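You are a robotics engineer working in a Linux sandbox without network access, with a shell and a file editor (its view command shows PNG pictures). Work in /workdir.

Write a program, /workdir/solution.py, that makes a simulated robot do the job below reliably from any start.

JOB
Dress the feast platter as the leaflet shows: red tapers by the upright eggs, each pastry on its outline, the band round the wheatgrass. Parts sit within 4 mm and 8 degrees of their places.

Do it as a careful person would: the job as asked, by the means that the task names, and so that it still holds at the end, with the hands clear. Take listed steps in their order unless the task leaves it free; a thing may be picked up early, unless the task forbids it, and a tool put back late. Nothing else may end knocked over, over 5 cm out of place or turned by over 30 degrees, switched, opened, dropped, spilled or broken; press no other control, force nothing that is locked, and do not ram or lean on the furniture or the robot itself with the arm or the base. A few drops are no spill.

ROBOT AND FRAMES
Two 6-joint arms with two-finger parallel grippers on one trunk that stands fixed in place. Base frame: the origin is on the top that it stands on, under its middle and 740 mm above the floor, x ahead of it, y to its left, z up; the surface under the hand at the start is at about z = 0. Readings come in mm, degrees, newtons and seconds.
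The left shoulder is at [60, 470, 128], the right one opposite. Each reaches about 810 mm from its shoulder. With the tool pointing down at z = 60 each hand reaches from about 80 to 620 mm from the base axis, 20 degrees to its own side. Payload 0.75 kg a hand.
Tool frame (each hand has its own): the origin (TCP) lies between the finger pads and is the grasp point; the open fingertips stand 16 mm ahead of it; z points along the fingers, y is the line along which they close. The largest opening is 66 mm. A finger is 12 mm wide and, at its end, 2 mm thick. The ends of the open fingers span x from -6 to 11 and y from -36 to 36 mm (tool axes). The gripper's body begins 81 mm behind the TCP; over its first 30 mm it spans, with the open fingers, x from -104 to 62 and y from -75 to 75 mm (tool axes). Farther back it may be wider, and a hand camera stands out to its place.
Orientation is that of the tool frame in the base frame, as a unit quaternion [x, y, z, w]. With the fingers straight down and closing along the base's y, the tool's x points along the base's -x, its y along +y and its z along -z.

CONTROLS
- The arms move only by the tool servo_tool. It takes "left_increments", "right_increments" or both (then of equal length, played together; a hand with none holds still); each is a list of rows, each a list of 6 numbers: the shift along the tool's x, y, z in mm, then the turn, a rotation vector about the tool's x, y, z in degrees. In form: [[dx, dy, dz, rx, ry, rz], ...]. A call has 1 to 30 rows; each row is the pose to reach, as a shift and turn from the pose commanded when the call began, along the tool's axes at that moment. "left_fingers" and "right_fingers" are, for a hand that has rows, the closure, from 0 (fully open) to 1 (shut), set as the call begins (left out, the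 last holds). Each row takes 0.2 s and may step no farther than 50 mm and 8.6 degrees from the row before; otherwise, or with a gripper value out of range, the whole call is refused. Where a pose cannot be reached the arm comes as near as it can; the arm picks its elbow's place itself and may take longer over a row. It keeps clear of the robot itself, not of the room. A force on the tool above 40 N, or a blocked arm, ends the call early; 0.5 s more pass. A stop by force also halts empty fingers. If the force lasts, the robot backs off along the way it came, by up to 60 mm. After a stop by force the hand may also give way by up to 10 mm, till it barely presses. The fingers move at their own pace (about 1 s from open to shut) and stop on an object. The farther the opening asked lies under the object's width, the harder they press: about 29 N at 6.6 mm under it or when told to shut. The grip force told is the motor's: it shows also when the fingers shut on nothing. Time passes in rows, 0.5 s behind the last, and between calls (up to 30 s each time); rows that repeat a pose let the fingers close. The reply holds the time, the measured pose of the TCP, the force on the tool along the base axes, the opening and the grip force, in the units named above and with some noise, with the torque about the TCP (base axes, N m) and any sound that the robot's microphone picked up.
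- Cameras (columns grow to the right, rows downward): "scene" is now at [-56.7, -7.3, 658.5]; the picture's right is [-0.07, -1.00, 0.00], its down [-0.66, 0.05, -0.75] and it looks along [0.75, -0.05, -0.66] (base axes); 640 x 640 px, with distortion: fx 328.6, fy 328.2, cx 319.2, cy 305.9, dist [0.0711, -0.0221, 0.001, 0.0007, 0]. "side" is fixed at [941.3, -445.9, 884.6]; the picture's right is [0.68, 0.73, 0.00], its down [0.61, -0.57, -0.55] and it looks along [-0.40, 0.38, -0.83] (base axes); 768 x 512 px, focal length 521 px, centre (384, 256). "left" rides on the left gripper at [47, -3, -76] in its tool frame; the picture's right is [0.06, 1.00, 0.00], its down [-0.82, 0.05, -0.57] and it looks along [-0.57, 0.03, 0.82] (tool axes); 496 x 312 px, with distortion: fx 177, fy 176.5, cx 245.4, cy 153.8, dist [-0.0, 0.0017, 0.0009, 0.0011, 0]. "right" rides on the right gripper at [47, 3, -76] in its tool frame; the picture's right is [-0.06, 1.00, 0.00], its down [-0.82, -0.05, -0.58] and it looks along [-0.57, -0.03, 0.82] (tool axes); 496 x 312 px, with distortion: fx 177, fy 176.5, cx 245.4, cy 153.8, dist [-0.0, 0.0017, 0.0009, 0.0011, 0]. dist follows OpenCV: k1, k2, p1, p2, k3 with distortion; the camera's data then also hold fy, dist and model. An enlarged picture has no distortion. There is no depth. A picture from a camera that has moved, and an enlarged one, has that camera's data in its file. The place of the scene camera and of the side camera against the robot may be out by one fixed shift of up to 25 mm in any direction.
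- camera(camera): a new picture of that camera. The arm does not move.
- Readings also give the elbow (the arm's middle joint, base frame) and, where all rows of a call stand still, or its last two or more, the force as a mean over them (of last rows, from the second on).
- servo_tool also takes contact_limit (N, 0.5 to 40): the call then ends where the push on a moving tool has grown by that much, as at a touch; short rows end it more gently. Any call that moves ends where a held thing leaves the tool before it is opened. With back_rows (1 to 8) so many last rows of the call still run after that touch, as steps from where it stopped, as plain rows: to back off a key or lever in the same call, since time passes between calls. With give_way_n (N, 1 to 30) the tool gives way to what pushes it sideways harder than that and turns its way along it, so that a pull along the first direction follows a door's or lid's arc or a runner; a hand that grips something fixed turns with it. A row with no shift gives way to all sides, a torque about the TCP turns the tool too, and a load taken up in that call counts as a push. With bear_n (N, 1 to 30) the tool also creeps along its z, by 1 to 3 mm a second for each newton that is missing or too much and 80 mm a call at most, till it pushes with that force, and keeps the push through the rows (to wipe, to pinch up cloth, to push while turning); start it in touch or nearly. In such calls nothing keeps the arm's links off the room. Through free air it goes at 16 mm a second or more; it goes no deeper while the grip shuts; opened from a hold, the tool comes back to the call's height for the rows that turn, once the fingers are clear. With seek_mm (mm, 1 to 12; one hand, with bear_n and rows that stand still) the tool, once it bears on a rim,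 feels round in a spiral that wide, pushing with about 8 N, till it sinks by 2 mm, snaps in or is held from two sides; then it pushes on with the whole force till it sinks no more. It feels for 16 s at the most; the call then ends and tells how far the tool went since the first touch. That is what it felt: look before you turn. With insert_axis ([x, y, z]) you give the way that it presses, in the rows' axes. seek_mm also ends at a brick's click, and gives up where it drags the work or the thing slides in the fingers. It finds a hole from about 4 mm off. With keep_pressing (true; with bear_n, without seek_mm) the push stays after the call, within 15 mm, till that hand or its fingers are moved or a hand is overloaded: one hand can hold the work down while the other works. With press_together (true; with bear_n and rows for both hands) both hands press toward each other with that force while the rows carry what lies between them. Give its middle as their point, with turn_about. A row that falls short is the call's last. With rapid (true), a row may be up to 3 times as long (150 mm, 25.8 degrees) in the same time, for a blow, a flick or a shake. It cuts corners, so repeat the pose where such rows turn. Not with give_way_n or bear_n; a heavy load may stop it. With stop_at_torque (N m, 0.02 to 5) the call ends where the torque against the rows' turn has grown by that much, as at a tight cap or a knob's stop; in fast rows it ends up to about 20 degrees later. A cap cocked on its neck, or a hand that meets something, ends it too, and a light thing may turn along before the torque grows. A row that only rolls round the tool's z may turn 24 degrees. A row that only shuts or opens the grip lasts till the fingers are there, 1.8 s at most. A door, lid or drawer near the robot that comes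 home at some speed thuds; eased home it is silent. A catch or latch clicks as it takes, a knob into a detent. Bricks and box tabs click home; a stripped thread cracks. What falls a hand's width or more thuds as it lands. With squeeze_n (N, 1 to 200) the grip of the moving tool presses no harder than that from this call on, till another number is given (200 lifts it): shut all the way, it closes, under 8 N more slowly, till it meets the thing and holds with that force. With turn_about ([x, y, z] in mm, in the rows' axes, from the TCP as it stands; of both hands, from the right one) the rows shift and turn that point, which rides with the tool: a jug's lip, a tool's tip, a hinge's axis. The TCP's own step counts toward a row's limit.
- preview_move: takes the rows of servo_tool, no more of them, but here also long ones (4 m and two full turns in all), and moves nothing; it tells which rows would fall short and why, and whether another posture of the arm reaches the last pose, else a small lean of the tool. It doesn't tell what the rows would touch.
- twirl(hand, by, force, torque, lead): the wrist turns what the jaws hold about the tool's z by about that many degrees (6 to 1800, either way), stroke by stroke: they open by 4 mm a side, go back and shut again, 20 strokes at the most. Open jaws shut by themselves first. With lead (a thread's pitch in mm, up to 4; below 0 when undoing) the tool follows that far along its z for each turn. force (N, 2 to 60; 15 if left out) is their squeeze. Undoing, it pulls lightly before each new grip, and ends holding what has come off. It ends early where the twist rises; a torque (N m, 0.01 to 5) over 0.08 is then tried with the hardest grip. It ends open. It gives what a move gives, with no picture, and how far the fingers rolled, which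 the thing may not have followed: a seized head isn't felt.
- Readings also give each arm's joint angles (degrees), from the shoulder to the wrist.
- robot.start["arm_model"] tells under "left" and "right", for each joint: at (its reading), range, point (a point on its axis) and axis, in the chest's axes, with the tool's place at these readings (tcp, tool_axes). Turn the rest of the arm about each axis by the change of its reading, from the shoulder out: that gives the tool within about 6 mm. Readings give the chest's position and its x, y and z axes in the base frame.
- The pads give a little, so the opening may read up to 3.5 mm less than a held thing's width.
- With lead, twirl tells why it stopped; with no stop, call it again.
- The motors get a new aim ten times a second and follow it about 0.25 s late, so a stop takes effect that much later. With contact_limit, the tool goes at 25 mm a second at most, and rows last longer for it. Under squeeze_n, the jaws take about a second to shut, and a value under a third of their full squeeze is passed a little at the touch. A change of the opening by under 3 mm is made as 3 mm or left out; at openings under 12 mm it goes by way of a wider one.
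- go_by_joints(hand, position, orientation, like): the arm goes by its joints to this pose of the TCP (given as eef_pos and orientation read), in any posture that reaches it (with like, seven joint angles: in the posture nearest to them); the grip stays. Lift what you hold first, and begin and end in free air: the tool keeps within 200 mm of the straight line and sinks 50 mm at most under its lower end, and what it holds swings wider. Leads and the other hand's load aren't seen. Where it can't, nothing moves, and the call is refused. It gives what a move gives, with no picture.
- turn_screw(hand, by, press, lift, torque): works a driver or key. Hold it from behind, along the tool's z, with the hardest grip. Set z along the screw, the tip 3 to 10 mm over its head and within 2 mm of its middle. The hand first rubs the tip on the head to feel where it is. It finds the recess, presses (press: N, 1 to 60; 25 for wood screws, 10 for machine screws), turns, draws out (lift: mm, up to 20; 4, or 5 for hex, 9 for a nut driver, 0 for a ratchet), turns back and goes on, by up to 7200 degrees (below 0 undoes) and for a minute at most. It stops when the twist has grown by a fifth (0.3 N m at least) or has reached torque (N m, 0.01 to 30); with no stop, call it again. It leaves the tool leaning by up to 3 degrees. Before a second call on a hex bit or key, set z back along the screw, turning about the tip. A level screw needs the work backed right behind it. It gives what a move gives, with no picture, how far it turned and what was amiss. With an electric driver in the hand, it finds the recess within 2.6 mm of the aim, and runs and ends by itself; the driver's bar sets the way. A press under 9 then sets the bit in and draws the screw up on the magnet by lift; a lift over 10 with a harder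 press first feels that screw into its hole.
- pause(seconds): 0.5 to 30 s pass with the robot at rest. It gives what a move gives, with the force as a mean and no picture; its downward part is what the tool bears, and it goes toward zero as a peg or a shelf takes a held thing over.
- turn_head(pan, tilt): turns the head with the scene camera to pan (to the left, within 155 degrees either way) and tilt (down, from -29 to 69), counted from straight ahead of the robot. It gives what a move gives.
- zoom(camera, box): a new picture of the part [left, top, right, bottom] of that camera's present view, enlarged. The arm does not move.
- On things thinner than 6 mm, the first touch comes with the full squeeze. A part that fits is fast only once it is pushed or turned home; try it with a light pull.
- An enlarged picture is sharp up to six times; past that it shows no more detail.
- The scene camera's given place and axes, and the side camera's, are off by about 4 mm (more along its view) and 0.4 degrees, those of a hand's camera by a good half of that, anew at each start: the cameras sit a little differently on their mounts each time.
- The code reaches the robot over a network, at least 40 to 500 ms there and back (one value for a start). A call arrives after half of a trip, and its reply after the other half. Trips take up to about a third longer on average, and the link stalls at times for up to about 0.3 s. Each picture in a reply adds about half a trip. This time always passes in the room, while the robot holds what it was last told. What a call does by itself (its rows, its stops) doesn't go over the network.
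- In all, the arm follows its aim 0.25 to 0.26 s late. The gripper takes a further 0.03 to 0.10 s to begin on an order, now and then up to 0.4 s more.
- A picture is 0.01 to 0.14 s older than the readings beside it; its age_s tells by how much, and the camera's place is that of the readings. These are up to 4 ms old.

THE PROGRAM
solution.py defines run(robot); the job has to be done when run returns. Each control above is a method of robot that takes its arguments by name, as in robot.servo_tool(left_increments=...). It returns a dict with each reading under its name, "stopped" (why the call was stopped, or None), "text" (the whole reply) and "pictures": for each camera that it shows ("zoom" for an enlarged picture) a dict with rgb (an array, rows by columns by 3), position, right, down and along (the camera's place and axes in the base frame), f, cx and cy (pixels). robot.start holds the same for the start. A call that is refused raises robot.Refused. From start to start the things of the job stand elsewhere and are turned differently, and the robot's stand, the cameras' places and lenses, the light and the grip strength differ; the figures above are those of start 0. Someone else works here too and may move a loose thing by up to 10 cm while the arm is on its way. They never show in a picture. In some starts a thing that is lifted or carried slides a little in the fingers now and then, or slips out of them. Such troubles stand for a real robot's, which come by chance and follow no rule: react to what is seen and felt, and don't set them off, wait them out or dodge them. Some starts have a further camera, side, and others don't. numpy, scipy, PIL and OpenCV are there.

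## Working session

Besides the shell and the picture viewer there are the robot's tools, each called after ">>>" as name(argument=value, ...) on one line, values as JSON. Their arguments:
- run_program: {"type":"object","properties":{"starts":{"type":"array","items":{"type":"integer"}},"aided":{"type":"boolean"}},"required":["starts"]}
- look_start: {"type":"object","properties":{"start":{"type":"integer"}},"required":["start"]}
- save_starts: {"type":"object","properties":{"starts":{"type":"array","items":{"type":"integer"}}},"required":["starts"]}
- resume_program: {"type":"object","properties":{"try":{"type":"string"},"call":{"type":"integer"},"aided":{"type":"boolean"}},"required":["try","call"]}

Start 0 reads:
time: 0.0
left_eef_pos: [309.1, 170.9, 254.4]
left_orientation: [0.002, 1.0, 0.007, -0.005]
left_contact_force: [0.5, 0.0, -0.2]
left_wrist_torque: [-0.02, 0.01, -0.02]
left_finger_gap: 66.0
left_finger_force: 0.0
left_joint angles: [50.2, 6.8, 0.0, 76.4, 0.0, 97.8, 49.9]
left_elbow: [121.0, 397.1, 419.0]
right_eef_pos: [332.7, -115.1, 208.3]
right_orientation: [-0.002, 1.0, -0.007, -0.005]
right_contact_force: [-0.3, -0.6, -0.2]
right_wrist_torque: [0.0, -0.06, 0.02]
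right_finger_gap: 66.0
right_finger_force: 0.0
right_joint angles: [52.5, 18.4, 0.0, 68.8, 0.0, 93.7, 52.2]
right_elbow: [152.0, -350.0, 393.9]
chest position: [-0.0, -0.1, 128.1]
chest axes: [[1.0, -0.0002, 0.0], [0.0002, 1.0, 0.0], [0.0, 0.0, 1.0]]
head pan, tilt: [-4.0, 41.6]
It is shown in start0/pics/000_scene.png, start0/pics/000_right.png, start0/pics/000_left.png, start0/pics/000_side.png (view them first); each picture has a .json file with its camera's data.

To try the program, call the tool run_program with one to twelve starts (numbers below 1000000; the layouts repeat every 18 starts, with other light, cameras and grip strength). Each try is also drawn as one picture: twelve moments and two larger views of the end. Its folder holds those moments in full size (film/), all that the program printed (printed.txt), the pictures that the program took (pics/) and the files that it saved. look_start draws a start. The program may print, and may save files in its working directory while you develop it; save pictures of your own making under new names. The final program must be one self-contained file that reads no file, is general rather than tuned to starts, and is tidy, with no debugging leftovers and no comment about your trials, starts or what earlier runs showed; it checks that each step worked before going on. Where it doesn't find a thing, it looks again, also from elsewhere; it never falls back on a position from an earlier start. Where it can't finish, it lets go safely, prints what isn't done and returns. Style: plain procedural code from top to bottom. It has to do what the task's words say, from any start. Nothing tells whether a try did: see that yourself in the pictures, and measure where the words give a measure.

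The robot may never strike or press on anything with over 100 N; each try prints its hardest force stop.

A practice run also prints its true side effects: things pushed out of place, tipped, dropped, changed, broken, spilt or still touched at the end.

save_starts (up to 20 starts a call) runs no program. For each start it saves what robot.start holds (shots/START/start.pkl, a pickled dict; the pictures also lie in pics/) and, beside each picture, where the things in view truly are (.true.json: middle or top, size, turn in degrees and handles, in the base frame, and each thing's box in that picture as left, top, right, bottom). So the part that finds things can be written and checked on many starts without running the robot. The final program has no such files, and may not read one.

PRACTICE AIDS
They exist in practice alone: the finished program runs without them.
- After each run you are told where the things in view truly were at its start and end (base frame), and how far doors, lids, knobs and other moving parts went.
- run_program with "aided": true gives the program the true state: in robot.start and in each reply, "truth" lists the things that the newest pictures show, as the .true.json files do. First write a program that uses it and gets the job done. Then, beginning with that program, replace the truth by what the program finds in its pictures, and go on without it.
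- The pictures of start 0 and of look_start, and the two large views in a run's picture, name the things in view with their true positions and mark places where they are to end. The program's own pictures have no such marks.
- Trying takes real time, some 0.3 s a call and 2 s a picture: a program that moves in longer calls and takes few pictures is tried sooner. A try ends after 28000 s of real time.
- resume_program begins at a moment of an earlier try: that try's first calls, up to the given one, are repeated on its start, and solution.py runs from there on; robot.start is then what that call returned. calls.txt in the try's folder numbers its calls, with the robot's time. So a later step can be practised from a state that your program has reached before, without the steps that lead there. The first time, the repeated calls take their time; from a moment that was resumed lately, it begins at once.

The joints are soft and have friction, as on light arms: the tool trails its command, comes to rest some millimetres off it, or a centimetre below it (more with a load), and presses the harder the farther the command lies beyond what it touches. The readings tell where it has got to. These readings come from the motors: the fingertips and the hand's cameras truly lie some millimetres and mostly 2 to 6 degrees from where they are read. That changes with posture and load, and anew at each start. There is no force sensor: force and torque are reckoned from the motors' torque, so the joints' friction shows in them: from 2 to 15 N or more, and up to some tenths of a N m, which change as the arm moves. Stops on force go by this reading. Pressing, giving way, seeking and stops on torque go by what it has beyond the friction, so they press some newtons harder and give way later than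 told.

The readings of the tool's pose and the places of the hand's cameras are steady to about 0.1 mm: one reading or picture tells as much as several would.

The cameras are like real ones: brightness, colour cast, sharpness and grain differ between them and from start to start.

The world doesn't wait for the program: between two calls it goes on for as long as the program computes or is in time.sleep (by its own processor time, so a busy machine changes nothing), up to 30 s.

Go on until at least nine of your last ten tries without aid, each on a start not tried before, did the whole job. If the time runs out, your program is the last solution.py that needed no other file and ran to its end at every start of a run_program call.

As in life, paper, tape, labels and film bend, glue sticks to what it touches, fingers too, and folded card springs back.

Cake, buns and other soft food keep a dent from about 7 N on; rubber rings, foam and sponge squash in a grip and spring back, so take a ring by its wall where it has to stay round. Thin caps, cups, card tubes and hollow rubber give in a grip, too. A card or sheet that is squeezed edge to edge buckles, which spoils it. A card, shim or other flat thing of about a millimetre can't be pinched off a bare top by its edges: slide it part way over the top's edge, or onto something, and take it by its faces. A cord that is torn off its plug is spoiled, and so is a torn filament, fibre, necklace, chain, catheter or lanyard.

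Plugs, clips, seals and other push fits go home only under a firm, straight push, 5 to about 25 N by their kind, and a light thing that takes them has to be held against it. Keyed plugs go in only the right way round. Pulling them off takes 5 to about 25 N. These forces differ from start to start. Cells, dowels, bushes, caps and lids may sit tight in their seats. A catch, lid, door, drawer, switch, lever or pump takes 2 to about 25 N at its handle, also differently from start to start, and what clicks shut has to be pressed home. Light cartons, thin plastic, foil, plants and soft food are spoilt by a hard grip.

```bash
cd /workdir; ls -laR . | head -50; cat start0/pics/*.json; nproc; free -g; python3 -V
```

```text
.:
total 16
drwxr-xr-x  4 agent agent 4096 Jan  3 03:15 .
drwxr-xr-x 22 root  root  4096 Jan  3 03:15 ..
drwxr-xr-x  2 agent agent 4096 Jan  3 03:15 pics
drwxr-xr-x  3 agent agent 4096 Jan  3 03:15 start0

./pics:
total 8
drwxr-xr-x 2 agent agent 4096 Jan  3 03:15 .
drwxr-xr-x 4 agent agent 4096 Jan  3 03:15 ..

./start0:
total 12
drwxr-xr-x 3 agent agent 4096 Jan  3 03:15 .
drwxr-xr-x 4 agent agent 4096 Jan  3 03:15 ..
drwxr-xr-x 2 agent agent 4096 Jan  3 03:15 pics

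./start0/pics:
total 1744
drwxr-xr-x 2 agent agent   4096 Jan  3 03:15 .
drwxr-xr-x 3 agent agent   4096 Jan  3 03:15 ..
-rw-r--r-- 1 agent agent    269 Jan  1  1970 000_left.json
-rw-r--r-- 1 agent agent 219564 Jan  1  1970 000_left.png
-rw-r--r-- 1 agent agent    272 Jan  1  1970 000_right.json
-rw-r--r-- 1 agent agent 203296 Jan  1  1970 000_right.png
-rw-r--r-- 1 agent agent    271 Jan  1  1970 000_scene.json
-rw-r--r-- 1 agent agent 562523 Jan  1  1970 000_scene.png
-rw-r--r-- 1 agent agent    194 Jan  1  1970 000_side.json
-rw-r--r-- 1 agent agent 769329 Jan  1  1970 000_side.png
{"position": [263.0, 166.7, 329.9], "right": [-0.0542, 0.9984, 0.0164], "down": [0.8236, 0.0355, 0.566], "along": [0.5645, 0.0442, -0.8242], "f": 177.0, "cx": 245.4, "cy": 153.8, "fy": 176.5, "dist": [-0.0, 0.0017, 0.0009, 0.0011, 0], "model": "radial", "age_s": 0.108}{"position": [287.2, -111.3, 284.7], "right": [0.0576, 0.9982, -0.0132], "down": [0.823, -0.0401, 0.5666], "along": [0.5651, -0.0435, -0.8239], "f": 177.0, "cx": 245.4, "cy": 153.8, "fy": 176.5, "dist": [-0.0, 0.0017, 0.0009, 0.0011, 0], "model": "radial", "age_s": 0.084}{"position": [-56.7, -7.3, 658.5], "right": [-0.0708, -0.9975, 0.0], "down": [-0.6626, 0.047, -0.7475], "along": [0.7456, -0.0529, -0.6643], "f": 328.6, "cx": 319.2, "cy": 305.9, "fy": 328.2, "dist": [0.0711, -0.0221, 0.001, 0.0007, 0], "model": "radial", "age_s": 0.098}{"position": [941.3, -445.9, 884.6], "right": [0.6845, 0.729, 0.0], "down": [0.6083, -0.5711, -0.5513], "along": [-0.4019, 0.3773, -0.8343], "f": 521.3, "cx": 384.0, "cy": 256.0, "age_s": 0.113}2
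               total        used        free      shared  buff/cache   available
Mem:               3           0           3           0           0           3
Swap:              0           0           0
Python 3.13.15
```

View /workdir/start0/pics/000_scene.png

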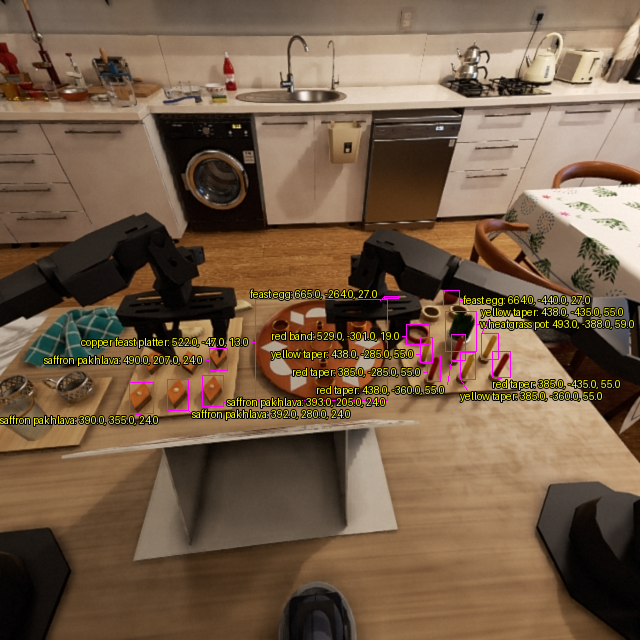

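View /workdir/start0/pics/000_right.png

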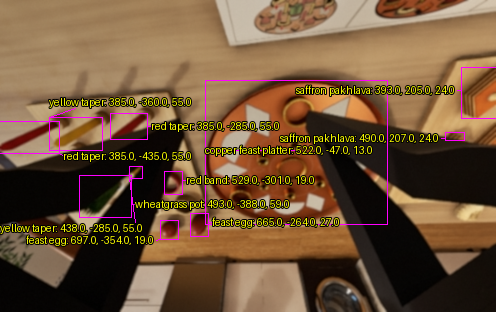

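View /workdir/start0/pics/000_left.png

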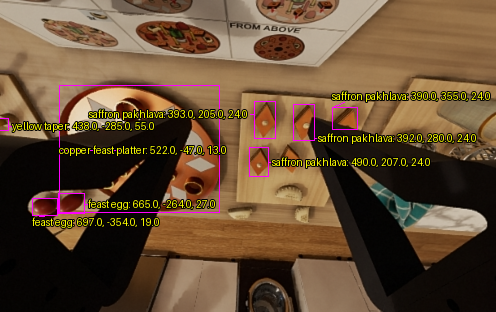

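View /workdir/start0/pics/000_side.png

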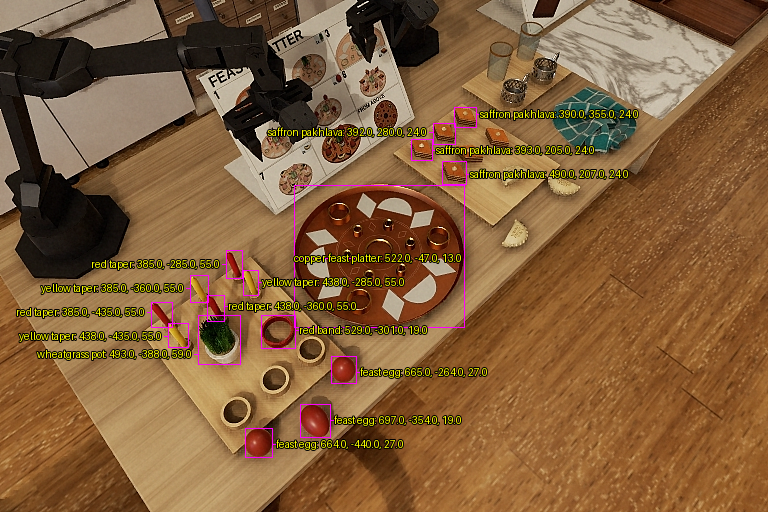

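>>> save_starts(starts=[0,1,2,3,4,5,6,7,8,9,10,11,12,13,14,15,16,17])

```text
shots/0: start.pkl, pics/000_scene.true.json, pics/000_right.true.json, pics/000_left.true.json, pics/000_side.true.json
shots/1: start.pkl, pics/000_scene.true.json, pics/000_right.true.json, pics/000_left.true.json, pics/000_side.true.json
shots/2: start.pkl, pics/000_scene.true.json, pics/000_right.true.json, pics/000_left.true.json, pics/000_side.true.json
shots/3: start.pkl, pics/000_scene.true.json, pics/000_right.true.json, pics/000_left.true.json, pics/000_side.true.json
shots/4: start.pkl, pics/000_scene.true.json, pics/000_right.true.json, pics/000_left.true.json, pics/000_side.true.json
shots/5: start.pkl, pics/000_scene.true.json, pics/000_right.true.json, pics/000_left.true.json, pics/000_side.true.json
shots/6: start.pkl, pics/000_scene.true.json, pics/000_right.true.json, pics/000_left.true.json, pics/000_side.true.json
shots/7: start.pkl, pics/000_scene.true.json, pics/000_right.true.json, pics/000_left.true.json, pics/000_side.true.json
shots/8: start.pkl, pics/000_scene.true.json, pics/000_right.true.json, pics/000_left.true.json, pics/000_side.true.json
shots/9: start.pkl, pics/000_scene.true.json, pics/000_right.true.json, pics/000_left.true.json, pics/000_side.true.json
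shots/10: start.pkl, pics/000_scene.true.json, pics/000_right.true.json, pics/000_left.true.json, pics/000_side.true.json
shots/11: start.pkl, pics/000_scene.true.json, pics/000_right.true.json, pics/000_left.true.json, pics/000_side.true.json
shots/12: start.pkl, pics/000_scene.true.json, pics/000_right.true.json, pics/000_left.true.json, pics/000_side.true.json
shots/13: start.pkl, pics/000_scene.true.json, pics/000_right.true.json, pics/000_left.true.json, pics/000_side.true.json
shots/14: start.pkl, pics/000_scene.true.json, pics/000_right.true.json, pics/000_left.true.json, pics/000_side.true.json
shots/15: start.pkl, pics/000_scene.true.json, pics/000_right.true.json, pics/000_left.true.json, pics/000_side.true.json
shots/16: start.pkl, pics/000_scene.true.json, pics/000_right.true.json, pics/000_left.true.json, pics/000_side.true.json
shots/17: start.pkl, pics/000_scene.true.json, pics/000_right.true.json, pics/000_left.true.json, pics/000_side.true.json
```

```bash
cd /workdir; ls shots/*/pics | head -60; python3 -c "
import json
for c in ['scene','side','left','right']:
    print(c); 
    d=json.load(open(f'shots/0/pics/000_{c}.true.json'))
    print(json.dumps(d)[:6000])
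"
python3 -c "
import pickle
d=pickle.load(open('/workdir/shots/0/start.pkl','rb'))
for k,v in d.items():
    if k!='pictures': print(k,':',v)
    else:
        for c,p in v.items(): print(c,{a:(b if a!='rgb' else b.shape) for a,b in p.items()})
"; pip list 2>/dev/null
```

```text
shots/0/pics:
000_left.json
000_left.png
000_left.true.json
000_right.json
000_right.png
000_right.true.json
000_scene.json
000_scene.png
000_scene.true.json
000_side.json
000_side.png
000_side.true.json

shots/1/pics:
000_left.json
000_left.png
000_left.true.json
000_right.json
000_right.png
000_right.true.json
000_scene.json
000_scene.png
000_scene.true.json
000_side.json
000_side.png
000_side.true.json

shots/10/pics:
000_left.json
000_left.png
000_left.true.json
000_right.json
000_right.png
000_right.true.json
000_scene.json
000_scene.png
000_scene.true.json
000_side.json
000_side.png
000_side.true.json

shots/11/pics:
000_left.json
000_left.png
000_left.true.json
000_right.json
000_right.png
000_right.true.json
000_scene.json
000_scene.png
000_scene.true.json
000_side.json
000_side.png
000_side.true.json

shots/12/pics:
000_left.json
000_left.png
000_left.true.json
scene
{"time_s": 0.0, "things": [{"name": "copper feast platter", "centre": [522.0, -47.0, 13.0], "size": [336.0, 336.0, 25.0], "yaw": 89.0, "tilt": 0, "foot_top_z": [0.0, 25.0], "box": [255, 299, 387, 400]}, {"name": "wheatgrass pot", "centre": [493.0, -388.0, 59.0], "size": [57.0, 57.0, 98.0], "yaw": -92.0, "tilt": 0, "foot_top_z": [10.0, 108.0], "box": [445, 311, 476, 351]}, {"name": "red band", "centre": [529.0, -301.0, 19.0], "size": [57.0, 57.0, 18.0], "yaw": 31.0, "tilt": 0, "foot_top_z": [10.0, 28.0], "box": [406, 324, 429, 344]}, {"name": "red taper", "centre": [385.0, -435.0, 55.0], "size": [12.0, 12.0, 90.0], "yaw":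 90.0, "tilt": 0, "foot_top_z": [10.0, 100.0], "box": [492, 351, 510, 377]}, {"name": "red taper", "centre": [385.0, -285.0, 55.0], "size": [12.0, 12.0, 90.0], "yaw": 90.0, "tilt": 0, "foot_top_z": [10.0, 100.0], "box": [427, 355, 440, 381]}, {"name": "red taper", "centre": [438.0, -360.0, 55.0], "size": [12.0, 12.0, 90.0], "yaw": 90.0, "tilt": 0, "foot_top_z": [10.0, 100.0], "box": [451, 334, 465, 360]}, {"name": "yellow taper", "centre": [385.0, -360.0, 55.0], "size": [12.0, 12.0, 90.0], "yaw": 90.0, "tilt": 0, "foot_top_z": [10.0, 100.0], "box": [460, 352, 475, 379]}, {"name": "yellow taper", "centre": [438.0, -435.0, 55.0], "size": [12.0, 12.0, 90.0], "yaw": 90.0, "tilt": 0, "foot_top_z": [10.0, 100.0], "box": [481, 333, 498, 359]}, {"name": "yellow taper", "centre": [438.0, -285.0, 55.0], "size": [12.0, 12.0, 90.0], "yaw": 90.0, "tilt": 0, "foot_top_z": [10.0, 100.0], "box": [420, 337, 432, 362]}, {"name": "feast egg", "centre": [664.0, -440.0, 27.0], "size": [42.0, 42.0, 53.0], "yaw": 16.0, "tilt": 0, "foot_top_z": [0.0, 53.0], "box": [443, 290, 459, 305]}, {"name": "feast egg", "centre": [697.0, -354.0, 19.0], "size": [42.0, 42.0, 53.0], "yaw": -104.0, "tilt": 101, "foot_top_z": [-15.0, 53.0]}, {"name": "feast egg", "centre": [665.0, -264.0, 27.0], "size": [42.0, 42.0, 53.0], "yaw": -50.0, "tilt": 0, "foot_top_z": [0.0, 53.0], "box": [384, 296, 398, 298]}, {"name": "saffron pakhlava", "centre": [393.0, 205.0, 24.0], "size": [66.0, 40.0, 28.0], "yaw": -179.0, "tilt": 0, "foot_top_z": [10.0, 38.0], "box": [202, 375, 223, 406]}, {"name": "saffron pakhlava", "centre": [392.0, 280.0, 24.0], "size": [66.0, 40.0, 28.0], "yaw": -179.0, "tilt": 0, "foot_top_z": [10.0, 38.0], "box": [167, 379, 188, 410]}, {"name": "saffron pakhlava", "centre": [390.0, 355.0, 24.0], "size":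 [66.0, 40.0, 28.0], "yaw": -179.0, "tilt": 0, "foot_top_z": [10.0, 38.0], "box": [129, 382, 153, 413]}, {"name": "saffron pakhlava", "centre": [490.0, 207.0, 24.0], "size": [66.0, 40.0, 28.0], "yaw": -179.0, "tilt": 0, "foot_top_z": [10.0, 38.0], "box": [209, 348, 227, 370]}]}
side
{"time_s": 0.0, "things": [{"name": "copper feast platter", "centre": [522.0, -47.0, 13.0], "size": [336.0, 336.0, 25.0], "yaw": 89.0, "tilt": 0, "foot_top_z": [0.0, 25.0], "box": [294, 185, 464, 327]}, {"name": "wheatgrass pot", "centre": [493.0, -388.0, 59.0], "size": [57.0, 57.0, 98.0], "yaw": -92.0, "tilt": 0, "foot_top_z": [10.0, 108.0], "box": [198, 315, 240, 364]}, {"name": "red band", "centre": [529.0, -301.0, 19.0], "size": [57.0, 57.0, 18.0], "yaw": 31.0, "tilt": 0, "foot_top_z": [10.0, 28.0], "box": [261, 315, 295, 348]}, {"name": "red taper", "centre": [385.0, -435.0, 55.0], "size": [12.0, 12.0, 90.0], "yaw": 90.0, "tilt": 0, "foot_top_z": [10.0, 100.0], "box": [151, 302, 172, 327]}, {"name": "red taper", "centre": [385.0, -285.0, 55.0], "size": [12.0, 12.0, 90.0], "yaw": 90.0, "tilt": 0, "foot_top_z": [10.0, 100.0], "box": [226, 250, 242, 278]}, {"name": "red taper", "centre": [438.0, -360.0, 55.0], "size": [12.0, 12.0, 90.0], "yaw": 90.0, "tilt": 0, "foot_top_z": [10.0, 100.0], "box": [207, 295, 224, 321]}, {"name": "yellow taper", "centre": [385.0, -360.0, 55.0], "size": [12.0, 12.0, 90.0], "yaw": 90.0, "tilt": 0, "foot_top_z": [10.0, 100.0], "box": [190, 275, 208, 302]}, {"name": "yellow taper", "centre": [438.0, -435.0, 55.0], "size": [12.0, 12.0, 90.0], "yaw": 90.0, "tilt": 0, "foot_top_z": [10.0, 100.0], "box": [168, 323, 188, 347]}, {"name": "yellow taper", "centre": [438.0, -285.0, 55.0], "size": [12.0, 12.0, 90.0], "yaw": 90.0, "tilt": 0, "foot_top_z": [10.0, 100.0], "box":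 [243, 270, 258, 295]}, {"name": "feast egg", "centre": [664.0, -440.0, 27.0], "size": [42.0, 42.0, 53.0], "yaw": 16.0, "tilt": 0, "foot_top_z": [0.0, 53.0], "box": [245, 428, 272, 457]}, {"name": "feast egg", "centre": [697.0, -354.0, 19.0], "size": [42.0, 42.0, 53.0], "yaw": -104.0, "tilt": 101, "foot_top_z": [-15.0, 53.0], "box": [300, 404, 330, 437]}, {"name": "feast egg", "centre": [665.0, -264.0, 27.0], "size": [42.0, 42.0, 53.0], "yaw": -50.0, "tilt": 0, "foot_top_z": [0.0, 53.0], "box": [331, 356, 356, 383]}, {"name": "saffron pakhlava", "centre": [393.0, 205.0, 24.0], "size": [66.0, 40.0, 28.0], "yaw": -179.0, "tilt": 0, "foot_top_z": [10.0, 38.0], "box": [411, 139, 432, 160]}, {"name": "saffron pakhlava", "centre": [392.0, 280.0, 24.0], "size": [66.0, 40.0, 28.0], "yaw": -179.0, "tilt": 0, "foot_top_z": [10.0, 38.0], "box": [433, 123, 455, 144]}, {"name": "saffron pakhlava", "centre": [390.0, 355.0, 24.0], "size": [66.0, 40.0, 28.0], "yaw": -179.0, "tilt": 0, "foot_top_z": [10.0, 38.0], "box": [454, 107, 476, 127]}, {"name": "saffron pakhlava", "centre": [490.0, 207.0, 24.0], "size": [66.0, 40.0, 28.0], "yaw": -179.0, "tilt": 0, "foot_top_z": [10.0, 38.0], "box": [442, 161, 466, 184]}]}
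left
{"time_s": 0.0, "things": [{"name": "copper feast platter", "centre": [522.0, -47.0, 13.0], "size": [336.0, 336.0, 25.0], "yaw": 89.0, "tilt": 0, "foot_top_z": [0.0, 25.0], "box": [59, 85, 219, 212]}, {"name": "wheatgrass pot", "centre": [493.0, -388.0, 59.0], "size": [57.0, 57.0, 98.0], "yaw": -92.0, "tilt": 0, "foot_top_z": [10.0, 108.0]}, {"name": "red band", "centre": [529.0, -301.0, 19.0], "size": [57.0, 57.0, 18.0], "yaw": 31.0, "tilt": 0, "foot_top_z": [10.0, 28.0]}, {"name": "red taper", "centre": [385.0, -435.0, 55.0], "size": [12.0, 12.0, 90.0], "yaw": 90.0, "tilt": 0, "foot_top_z": [10.0, 100.0]}, {"name": "red taper", "centre": [385.0, -285.0, 55.0], "size": [12.0, 12.0, 90.0], "yaw": 90.0, "tilt": 0, "foot_top_z": [10.0, 100.0]}, {"name": "red taper", "centre": [438.0, -360.0, 55.0], "size": [12.0, 12.0, 90.0], "yaw": 90.0, "tilt": 0, "foot_top_z": [10.0, 100.0]}, {"name": "yellow taper", "centre": [385.0, -360.0, 55.0], "size": [12.0, 12.0, 90.0], "yaw": 90.0, "tilt": 0, "foot_top_z": [10.0, 100.0]}, {"name": "yellow taper", "centre": [438.0, -435.0, 55.0], "size": [12.0, 12.0, 90.0], "yaw": 90.0, "tilt": 0, "foot_top_z": [10.0, 100.0]}, {"name": "yellow taper", "centre": [438.0, -285.0, 55.0], "size": [12.0, 12.0, 90.0], "yaw": 90.0, "tilt": 0, "foot_top_z": [10.0, 100.0], "box": [-9, 118, 8, 130]}, {"name": "feast egg", "centre": [664.0, -440.0, 27.0], "size": [42.0, 42.0, 53.0], "yaw": 16.0, "tilt": 0, "foot_top_z": [0.0, 53.0]}, {"name": "feast egg", "centre": [697.0, -354.0, 19.0], "size": [42.0, 42.0, 53.0], "yaw": -104.0, "tilt": 101, "foot_top_z": [-15.0, 53.0], "box": [32, 198, 57, 215]}, {"name": "feast egg", "centre": [665.0, -264.0, 27.0], "size": [42.0, 42.0, 53.0], "yaw": -50.0, "tilt": 0, "foot_top_z": [0.0, 53.0], "box": [58, 193, 84, 213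]}, {"name": "saffron pakhlava", "centre": [393.0, 205.0, 24.0], "size": [66.0, 40.0, 28.0], "yaw": -179.0, "tilt": 0, "foot_top_z": [10.0, 38.0], "box": [254, 101, 275, 138]}, {"name": "saffron pakhlava", "centre": [392.0, 280.0, 24.0], "size": [66.0, 40.0, 28.0], "yaw": -179.0, "tilt": 0, "foot_top_z": [10.0, 38.0], "box": [293, 104, 314, 140]}, {"name": "saffron pakhlava", "centre": [390.0, 355.0, 24.0], "size": [66.0, 40.0, 28.0], "yaw": -179.0, "tilt": 0, "foot_top_z": [10.0, 38.0], "box": [332, 107, 357, 129]}, {"name": "saffron pakhlava", "centre": [490.0, 207.0, 24.0], "size": [66.0, 40.0, 28.0], "yaw": -179.0, "tilt": 0, "foot_top_z": [10.0, 38.0], "box": [249, 147, 268, 176]}]}
right
{"time_s": 0.0, "things": [{"name": "copper feast platter", "centre": [522.0, -47.0, 13.0], "size": [336.0, 336.0, 25.0], "yaw": 89.0, "tilt": 0, "foot_top_z": [0.0, 25.0], "box": [205, 80, 387, 224]}, {"name": "wheatgrass pot", "centre": [493.0, -388.0, 59.0], "size": [57.0, 57.0, 98.0], "yaw": -92.0, "tilt": 0, "foot_top_z": [10.0, 108.0], "box": [79, 175, 131, 217]}, {"name": "red band", "centre": [529.0, -301.0, 19.0], "size": [57.0, 57.0, 18.0], "yaw": 31.0, "tilt": 0, "foot_top_z": [10.0, 28.0], "box": [164, 171, 182, 194]}, {"name": "red taper", "centre": [385.0, -435.0, 55.0], "size": [12.0, 12.0, 90.0], "yaw": 90.0, "tilt": 0, "foot_top_z": [10.0, 100.0], "box": [-8, 121, 59, 153]}, {"name": "red taper", "centre": [385.0, -285.0, 55.0], "size": [12.0, 12.0, 90.0], "yaw": 90.0, "tilt": 0, "foot_top_z": [10.0, 100.0], "box": [110, 113, 147, 139]}, {"name": "red taper", "centre": [438.0, -360.0, 55.0], "size": [12.0, 12.0, 90.0], "yaw": 90.0, "tilt": 0, "foot_top_z": [10.0, 100.0]}, {"name": "yellow taper", "centre": [385.0, -360.0, 55.0], "size": [12.0, 12.0, 90.0], "yaw": 90.0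, "tilt": 0, "foot_top_z": [10.0, 100.0], "box": [49, 117, 102, 150]}, {"name": "yellow taper", "centre": [438.0, -435.0, 55.0], "size": [12.0, 12.0, 90.0], "yaw": 90.0, "tilt": 0, "foot_top_z": [10.0, 100.0]}, {"name": "yellow taper", "centre": [438.0, -285.0, 55.0], "size": [12.0, 12.0, 90.0], "yaw": 90.0, "tilt": 0, "foot_top_z": [10.0, 100.0], "box": [129, 166, 142, 178]}, {"name": "feast egg", "centre": [664.0, -440.0, 27.0], "size": [42.0, 42.0, 53.0], "yaw": 16.0, "tilt": 0, "foot_top_z": [0.0, 53.0]}, {"name": "feast egg", "centre": [697.0, -354.0, 19.0], "size": [42.0, 42.0, 53.0], "yaw": -104.0, "tilt": 101, "foot_top_z": [-15.0, 53.0], "box": [160, 220, 178, 239]}, {"name": "feast egg", "centre": [665.0, -264.0, 27.0], "size": [42.0, 42.0, 53.0], "yaw": -50.0, "tilt": 0, "foot_top_z": [0.0, 53.0], "box": [190, 213, 208, 236]}, {"name": "saffron pakhlava", "centre": [393.0, 205.0, 24.0], "size": [66.0, 40.0, 28.0], "yaw": -179.0, "tilt": 0, "foot_top_z": [10.0, 38.0], "box": [461, 67, 502, 118]}, {"name": "saffron pakhlava", "centre": [392.0, 280.0, 24.0], "size": [66.0, 40.0, 28.0], "yaw": -179.0, "tilt": 0, "foot_top_z": [10.0, 38.0]}, {"name": "saffron pakhlava", "centre": [390.0, 355.0, 24.0], "size": [66.0, 40.0, 28.0], "yaw": -179.0, "tilt": 0, "foot_top_z": [10.0, 38.0]}, {"name": "saffron pakhlava", "centre": [490.0, 207.0, 24.0], "size": [66.0, 40.0, 28.0], "yaw": -179.0, "tilt": 0, "foot_top_z": [10.0, 38.0], "box": [445, 132, 464, 140]}]}
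stopped : None
text : time: 0.0
left_eef_pos: [309.1, 170.9, 254.4]
left_orientation: [0.002, 1.0, 0.007, -0.005]
left_contact_force: [0.5, 0.0, -0.2]
left_wrist_torque: [-0.02, 0.01, -0.02]
left_finger_gap: 66.0
left_finger_force: 0.0
left_joint angles: [50.2, 6.8, 0.0, 76.4, 0.0, 97.8, 49.9]
left_elbow: [121.0, 397.1, 419.0]
right_eef_pos: [332.7, -115.1, 208.3]
right_orientation: [-0.002, 1.0, -0.007, -0.005]
right_contact_force: [-0.3, -0.6, -0.2]
right_wrist_torque: [0.0, -0.06, 0.02]
right_finger_gap: 66.0
right_finger_force: 0.0
right_joint angles: [52.5, 18.4, 0.0, 68.8, 0.0, 93.7, 52.2]
right_elbow: [152.0, -350.0, 393.9]
chest position: [-0.0, -0.1, 128.1]
chest axes: [[1.0, -0.0002, 0.0], [0.0002, 1.0, 0.0], [0.0, 0.0, 1.0]]
head pan, tilt: [-4.0, 41.6]
time : 0.0
left_eef_pos : [309.1, 170.9, 254.4]
left_orientation : [0.002, 1.0, 0.007, -0.005]
left_contact_force : [0.5, 0.0, -0.2]
left_wrist_torque : [-0.02, 0.01, -0.02]
left_finger_gap : 66.0
left_finger_force : 0.0
left_joint angles : [50.2, 6.8, 0.0, 76.4, 0.0, 97.8, 49.9]
left_elbow : [121.0, 397.1, 419.0]
right_eef_pos : [332.7, -115.1, 208.3]
right_orientation : [-0.002, 1.0, -0.007, -0.005]
right_contact_force : [-0.3, -0.6, -0.2]
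right_wrist_torque : [0.0, -0.06, 0.02]
right_finger_gap : 66.0
right_finger_force : 0.0
right_joint angles : [52.5, 18.4, 0.0, 68.8, 0.0, 93.7, 52.2]
right_elbow : [152.0, -350.0, 393.9]
chest position : [-0.0, -0.1, 128.1]
chest axes : [[1.0, -0.0002, 0.0], [0.0002, 1.0, 0.0], [0.0, 0.0, 1.0]]
head pan, tilt : [-4.0, 41.6]
scene {'position': array([-56.7,  -7.3, 658.5]), 'right': array([-0.0708, -0.9975,  0.    ]), 'down': array([-0.6626,  0.047 , -0.7475]), 'along': array([ 0.7456, -0.0529, -0.6643]), 'f': 328.6, 'cx': 319.2, 'cy': 305.9, 'fy': 328.2, 'dist': array([ 0.0711, -0.0221,  0.001 ,  0.0007,  0.    ]), 'model': 'radial', 'age_s': 0.098, 'rgb': (640, 640, 3)}
right {'position': array([ 287.2, -111.3,  284.7]), 'right': array([ 0.0576,  0.9982, -0.0132]), 'down': array([ 0.823 , -0.0401,  0.5666]), 'along': array([ 0.5651, -0.0435, -0.8239]), 'f': 177.0, 'cx': 245.4, 'cy': 153.8, 'fy': 176.5, 'dist': array([-0.    ,  0.0017,  0.0009,  0.0011,  0.    ]), 'model': 'radial', 'age_s': 0.084, 'rgb': (312, 496, 3)}
left {'position': array([263. , 166.7, 329.9]), 'right': array([-0.0542,  0.9984,  0.0164]), 'down': array([0.8236, 0.0355, 0.566 ]), 'along': array([ 0.5645,  0.0442, -0.8242]), 'f': 177.0, 'cx': 245.4, 'cy': 153.8, 'fy': 176.5, 'dist': array([-0.    ,  0.0017,  0.0009,  0.0011,  0.    ]), 'model': 'radial', 'age_s': 0.108, 'rgb': (312, 496, 3)}
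side {'position': array([ 941.3, -445.9,  884.6]), 'right': array([0.6845, 0.729 , 0.    ]), 'down': array([ 0.6083, -0.5711, -0.5513]), 'along': array([-0.4019,  0.3773, -0.8343]), 'f': 521.3, 'cx': 384.0, 'cy': 256.0, 'age_s': 0.113, 'rgb': (512, 768, 3)}
arm_model : {'left': {'at': [50.22, 6.82, 0.0, 76.43, -0.02, 97.8, 49.94], 'range': [[-175.0, 175.0], [-104.0, 70.0], [0.0, 0.0], [2.0, 178.0], [-175.0, 175.0], [-105.0, 126.0], [-175.0, 175.0]], 'point': [[60.0, 470.0, -48.0], [60.0, 470.0, 0.0], [60.0, 470.0, 0.0], [120.6, 397.2, 290.8], [247.7, 244.5, 314.4], [311.2, 168.2, 326.1], [310.0, 169.7, 221.4]], 'axis': [[0.0, 0.0, -1.0], [0.7685, 0.6398, 0.0], [0.0, 0.0, 0.0], [0.7685, 0.6398, 0.0], [-0.6354, 0.7632, -0.1176], [0.7685, 0.6398, 0.0003], [0.0115, -0.0143, 0.9998]], 'slides': [False, False, False, False, False, False, False], 'tcp': [309.0, 171.1, 126.4], 'tool_axes': [[-0.9999, 0.004, 0.0108], [0.0041, 0.9999, 0.0142], [-0.0107, 0.0143, -0.9998]]}, 'right': {'at': [52.47, 18.45, 0.0, 68.82, -0.02, 93.74, 52.22], 'range': [[-175.0, 175.0], [-104.0, 70.0], [0.0, 0.0], [2.0, 178.0], [-175.0, 175.0], [-105.0, 126.0], [-175.0, 175.0]], 'point': [[60.0, -470.0, -48.0], [60.0, -470.0, 0.0], [60.0, -470.0, 0.0], [152.2, -349.9, 265.8], [273.9, -191.5, 275.3], [334.8, -112.3, 280.1], [333.7, -113.8, 175.3]], 'axis': [[0.0, 0.0, 1.0], [-0.7931, 0.6091, 0.0], [0.0, 0.0, 0.0], [-0.7931, 0.6091, 0.0], [0.6084, 0.7922, 0.0476], [-0.7931, 0.6091, -0.0004], [-0.0104, -0.0142, -0.9998]], 'slides': [False, False, False, False, False, False, False], 'tcp': [332.8, -115.1, 80.4], 'tool_axes': [[-0.9999, -0.0035, 0.0096], [-0.0037, 0.9999, -0.0142], [-0.0096, -0.0142, -0.9999]]}}
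```

```bash
cd /workdir; python3 -c "
import sys, numpy, scipy, cv2, PIL
print(numpy.__version__, scipy.__version__, cv2.__version__, PIL.__version__)
"; python3 -c "import matplotlib" ; python3 -c "import mujoco"; python3 -c "import sklearn"; python3 -c "import torch"; which gcc g++ cc
python3 -c "
import cv2, glob, os
import numpy as np
ims=[]
for s in range(18):
    p=f'shots/{s}/pics/000_side.png'
    print(s, os.path.exists(p))
    im=cv2.imread(f'shots/{s}/pics/000_scene.png')
    cv2.putText(im,str(s),(10,30),0,1,(0,255,0),2)
    ims.append(im)
for k in range(3):
    cv2.imwrite(f'pics/scenes{k}.png',np.vstack([np.hstack(ims[6*k:6*k+3]),np.hstack(ims[6*k+3:6*k+6])]))
im=cv2.imread('shots/0/pics/000_side.png')
cv2.imwrite('pics/side0_big.png',cv2.resize(im[0:480,120:620],None,fx=3,fy=3,interpolation=cv2.INTER_CUBIC))
"
```

```text
2.3.5 1.16.1 4.12.0 12.3.0
0 True
1 True
2 True
3 True
4 True
5 True
6 True
7 True
8 True
9 True
10 True
11 True
12 True
13 True
14 True
15 True
16 True
17 TrueTraceback (most recent call last):
  File "<string>", line 1, in <module>
    import matplotlib
ModuleNotFoundError: No module named 'matplotlib'
Traceback (most recent call last):
  File "<string>", line 1, in <module>
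    import sklearn
ModuleNotFoundError: No module named 'sklearn'
Traceback (most recent call last):
  File "<string>", line 1, in <module>
    import torch
ModuleNotFoundError: No module named 'torch'
which: no gcc in (/usr/local/sbin:/usr/local/bin:/usr/sbin:/usr/bin:/sbin:/bin)
which: no g++ in (/usr/local/sbin:/usr/local/bin:/usr/sbin:/usr/bin:/sbin:/bin)
which: no cc in (/usr/local/sbin:/usr/local/bin:/usr/sbin:/usr/bin:/sbin:/bin)
```

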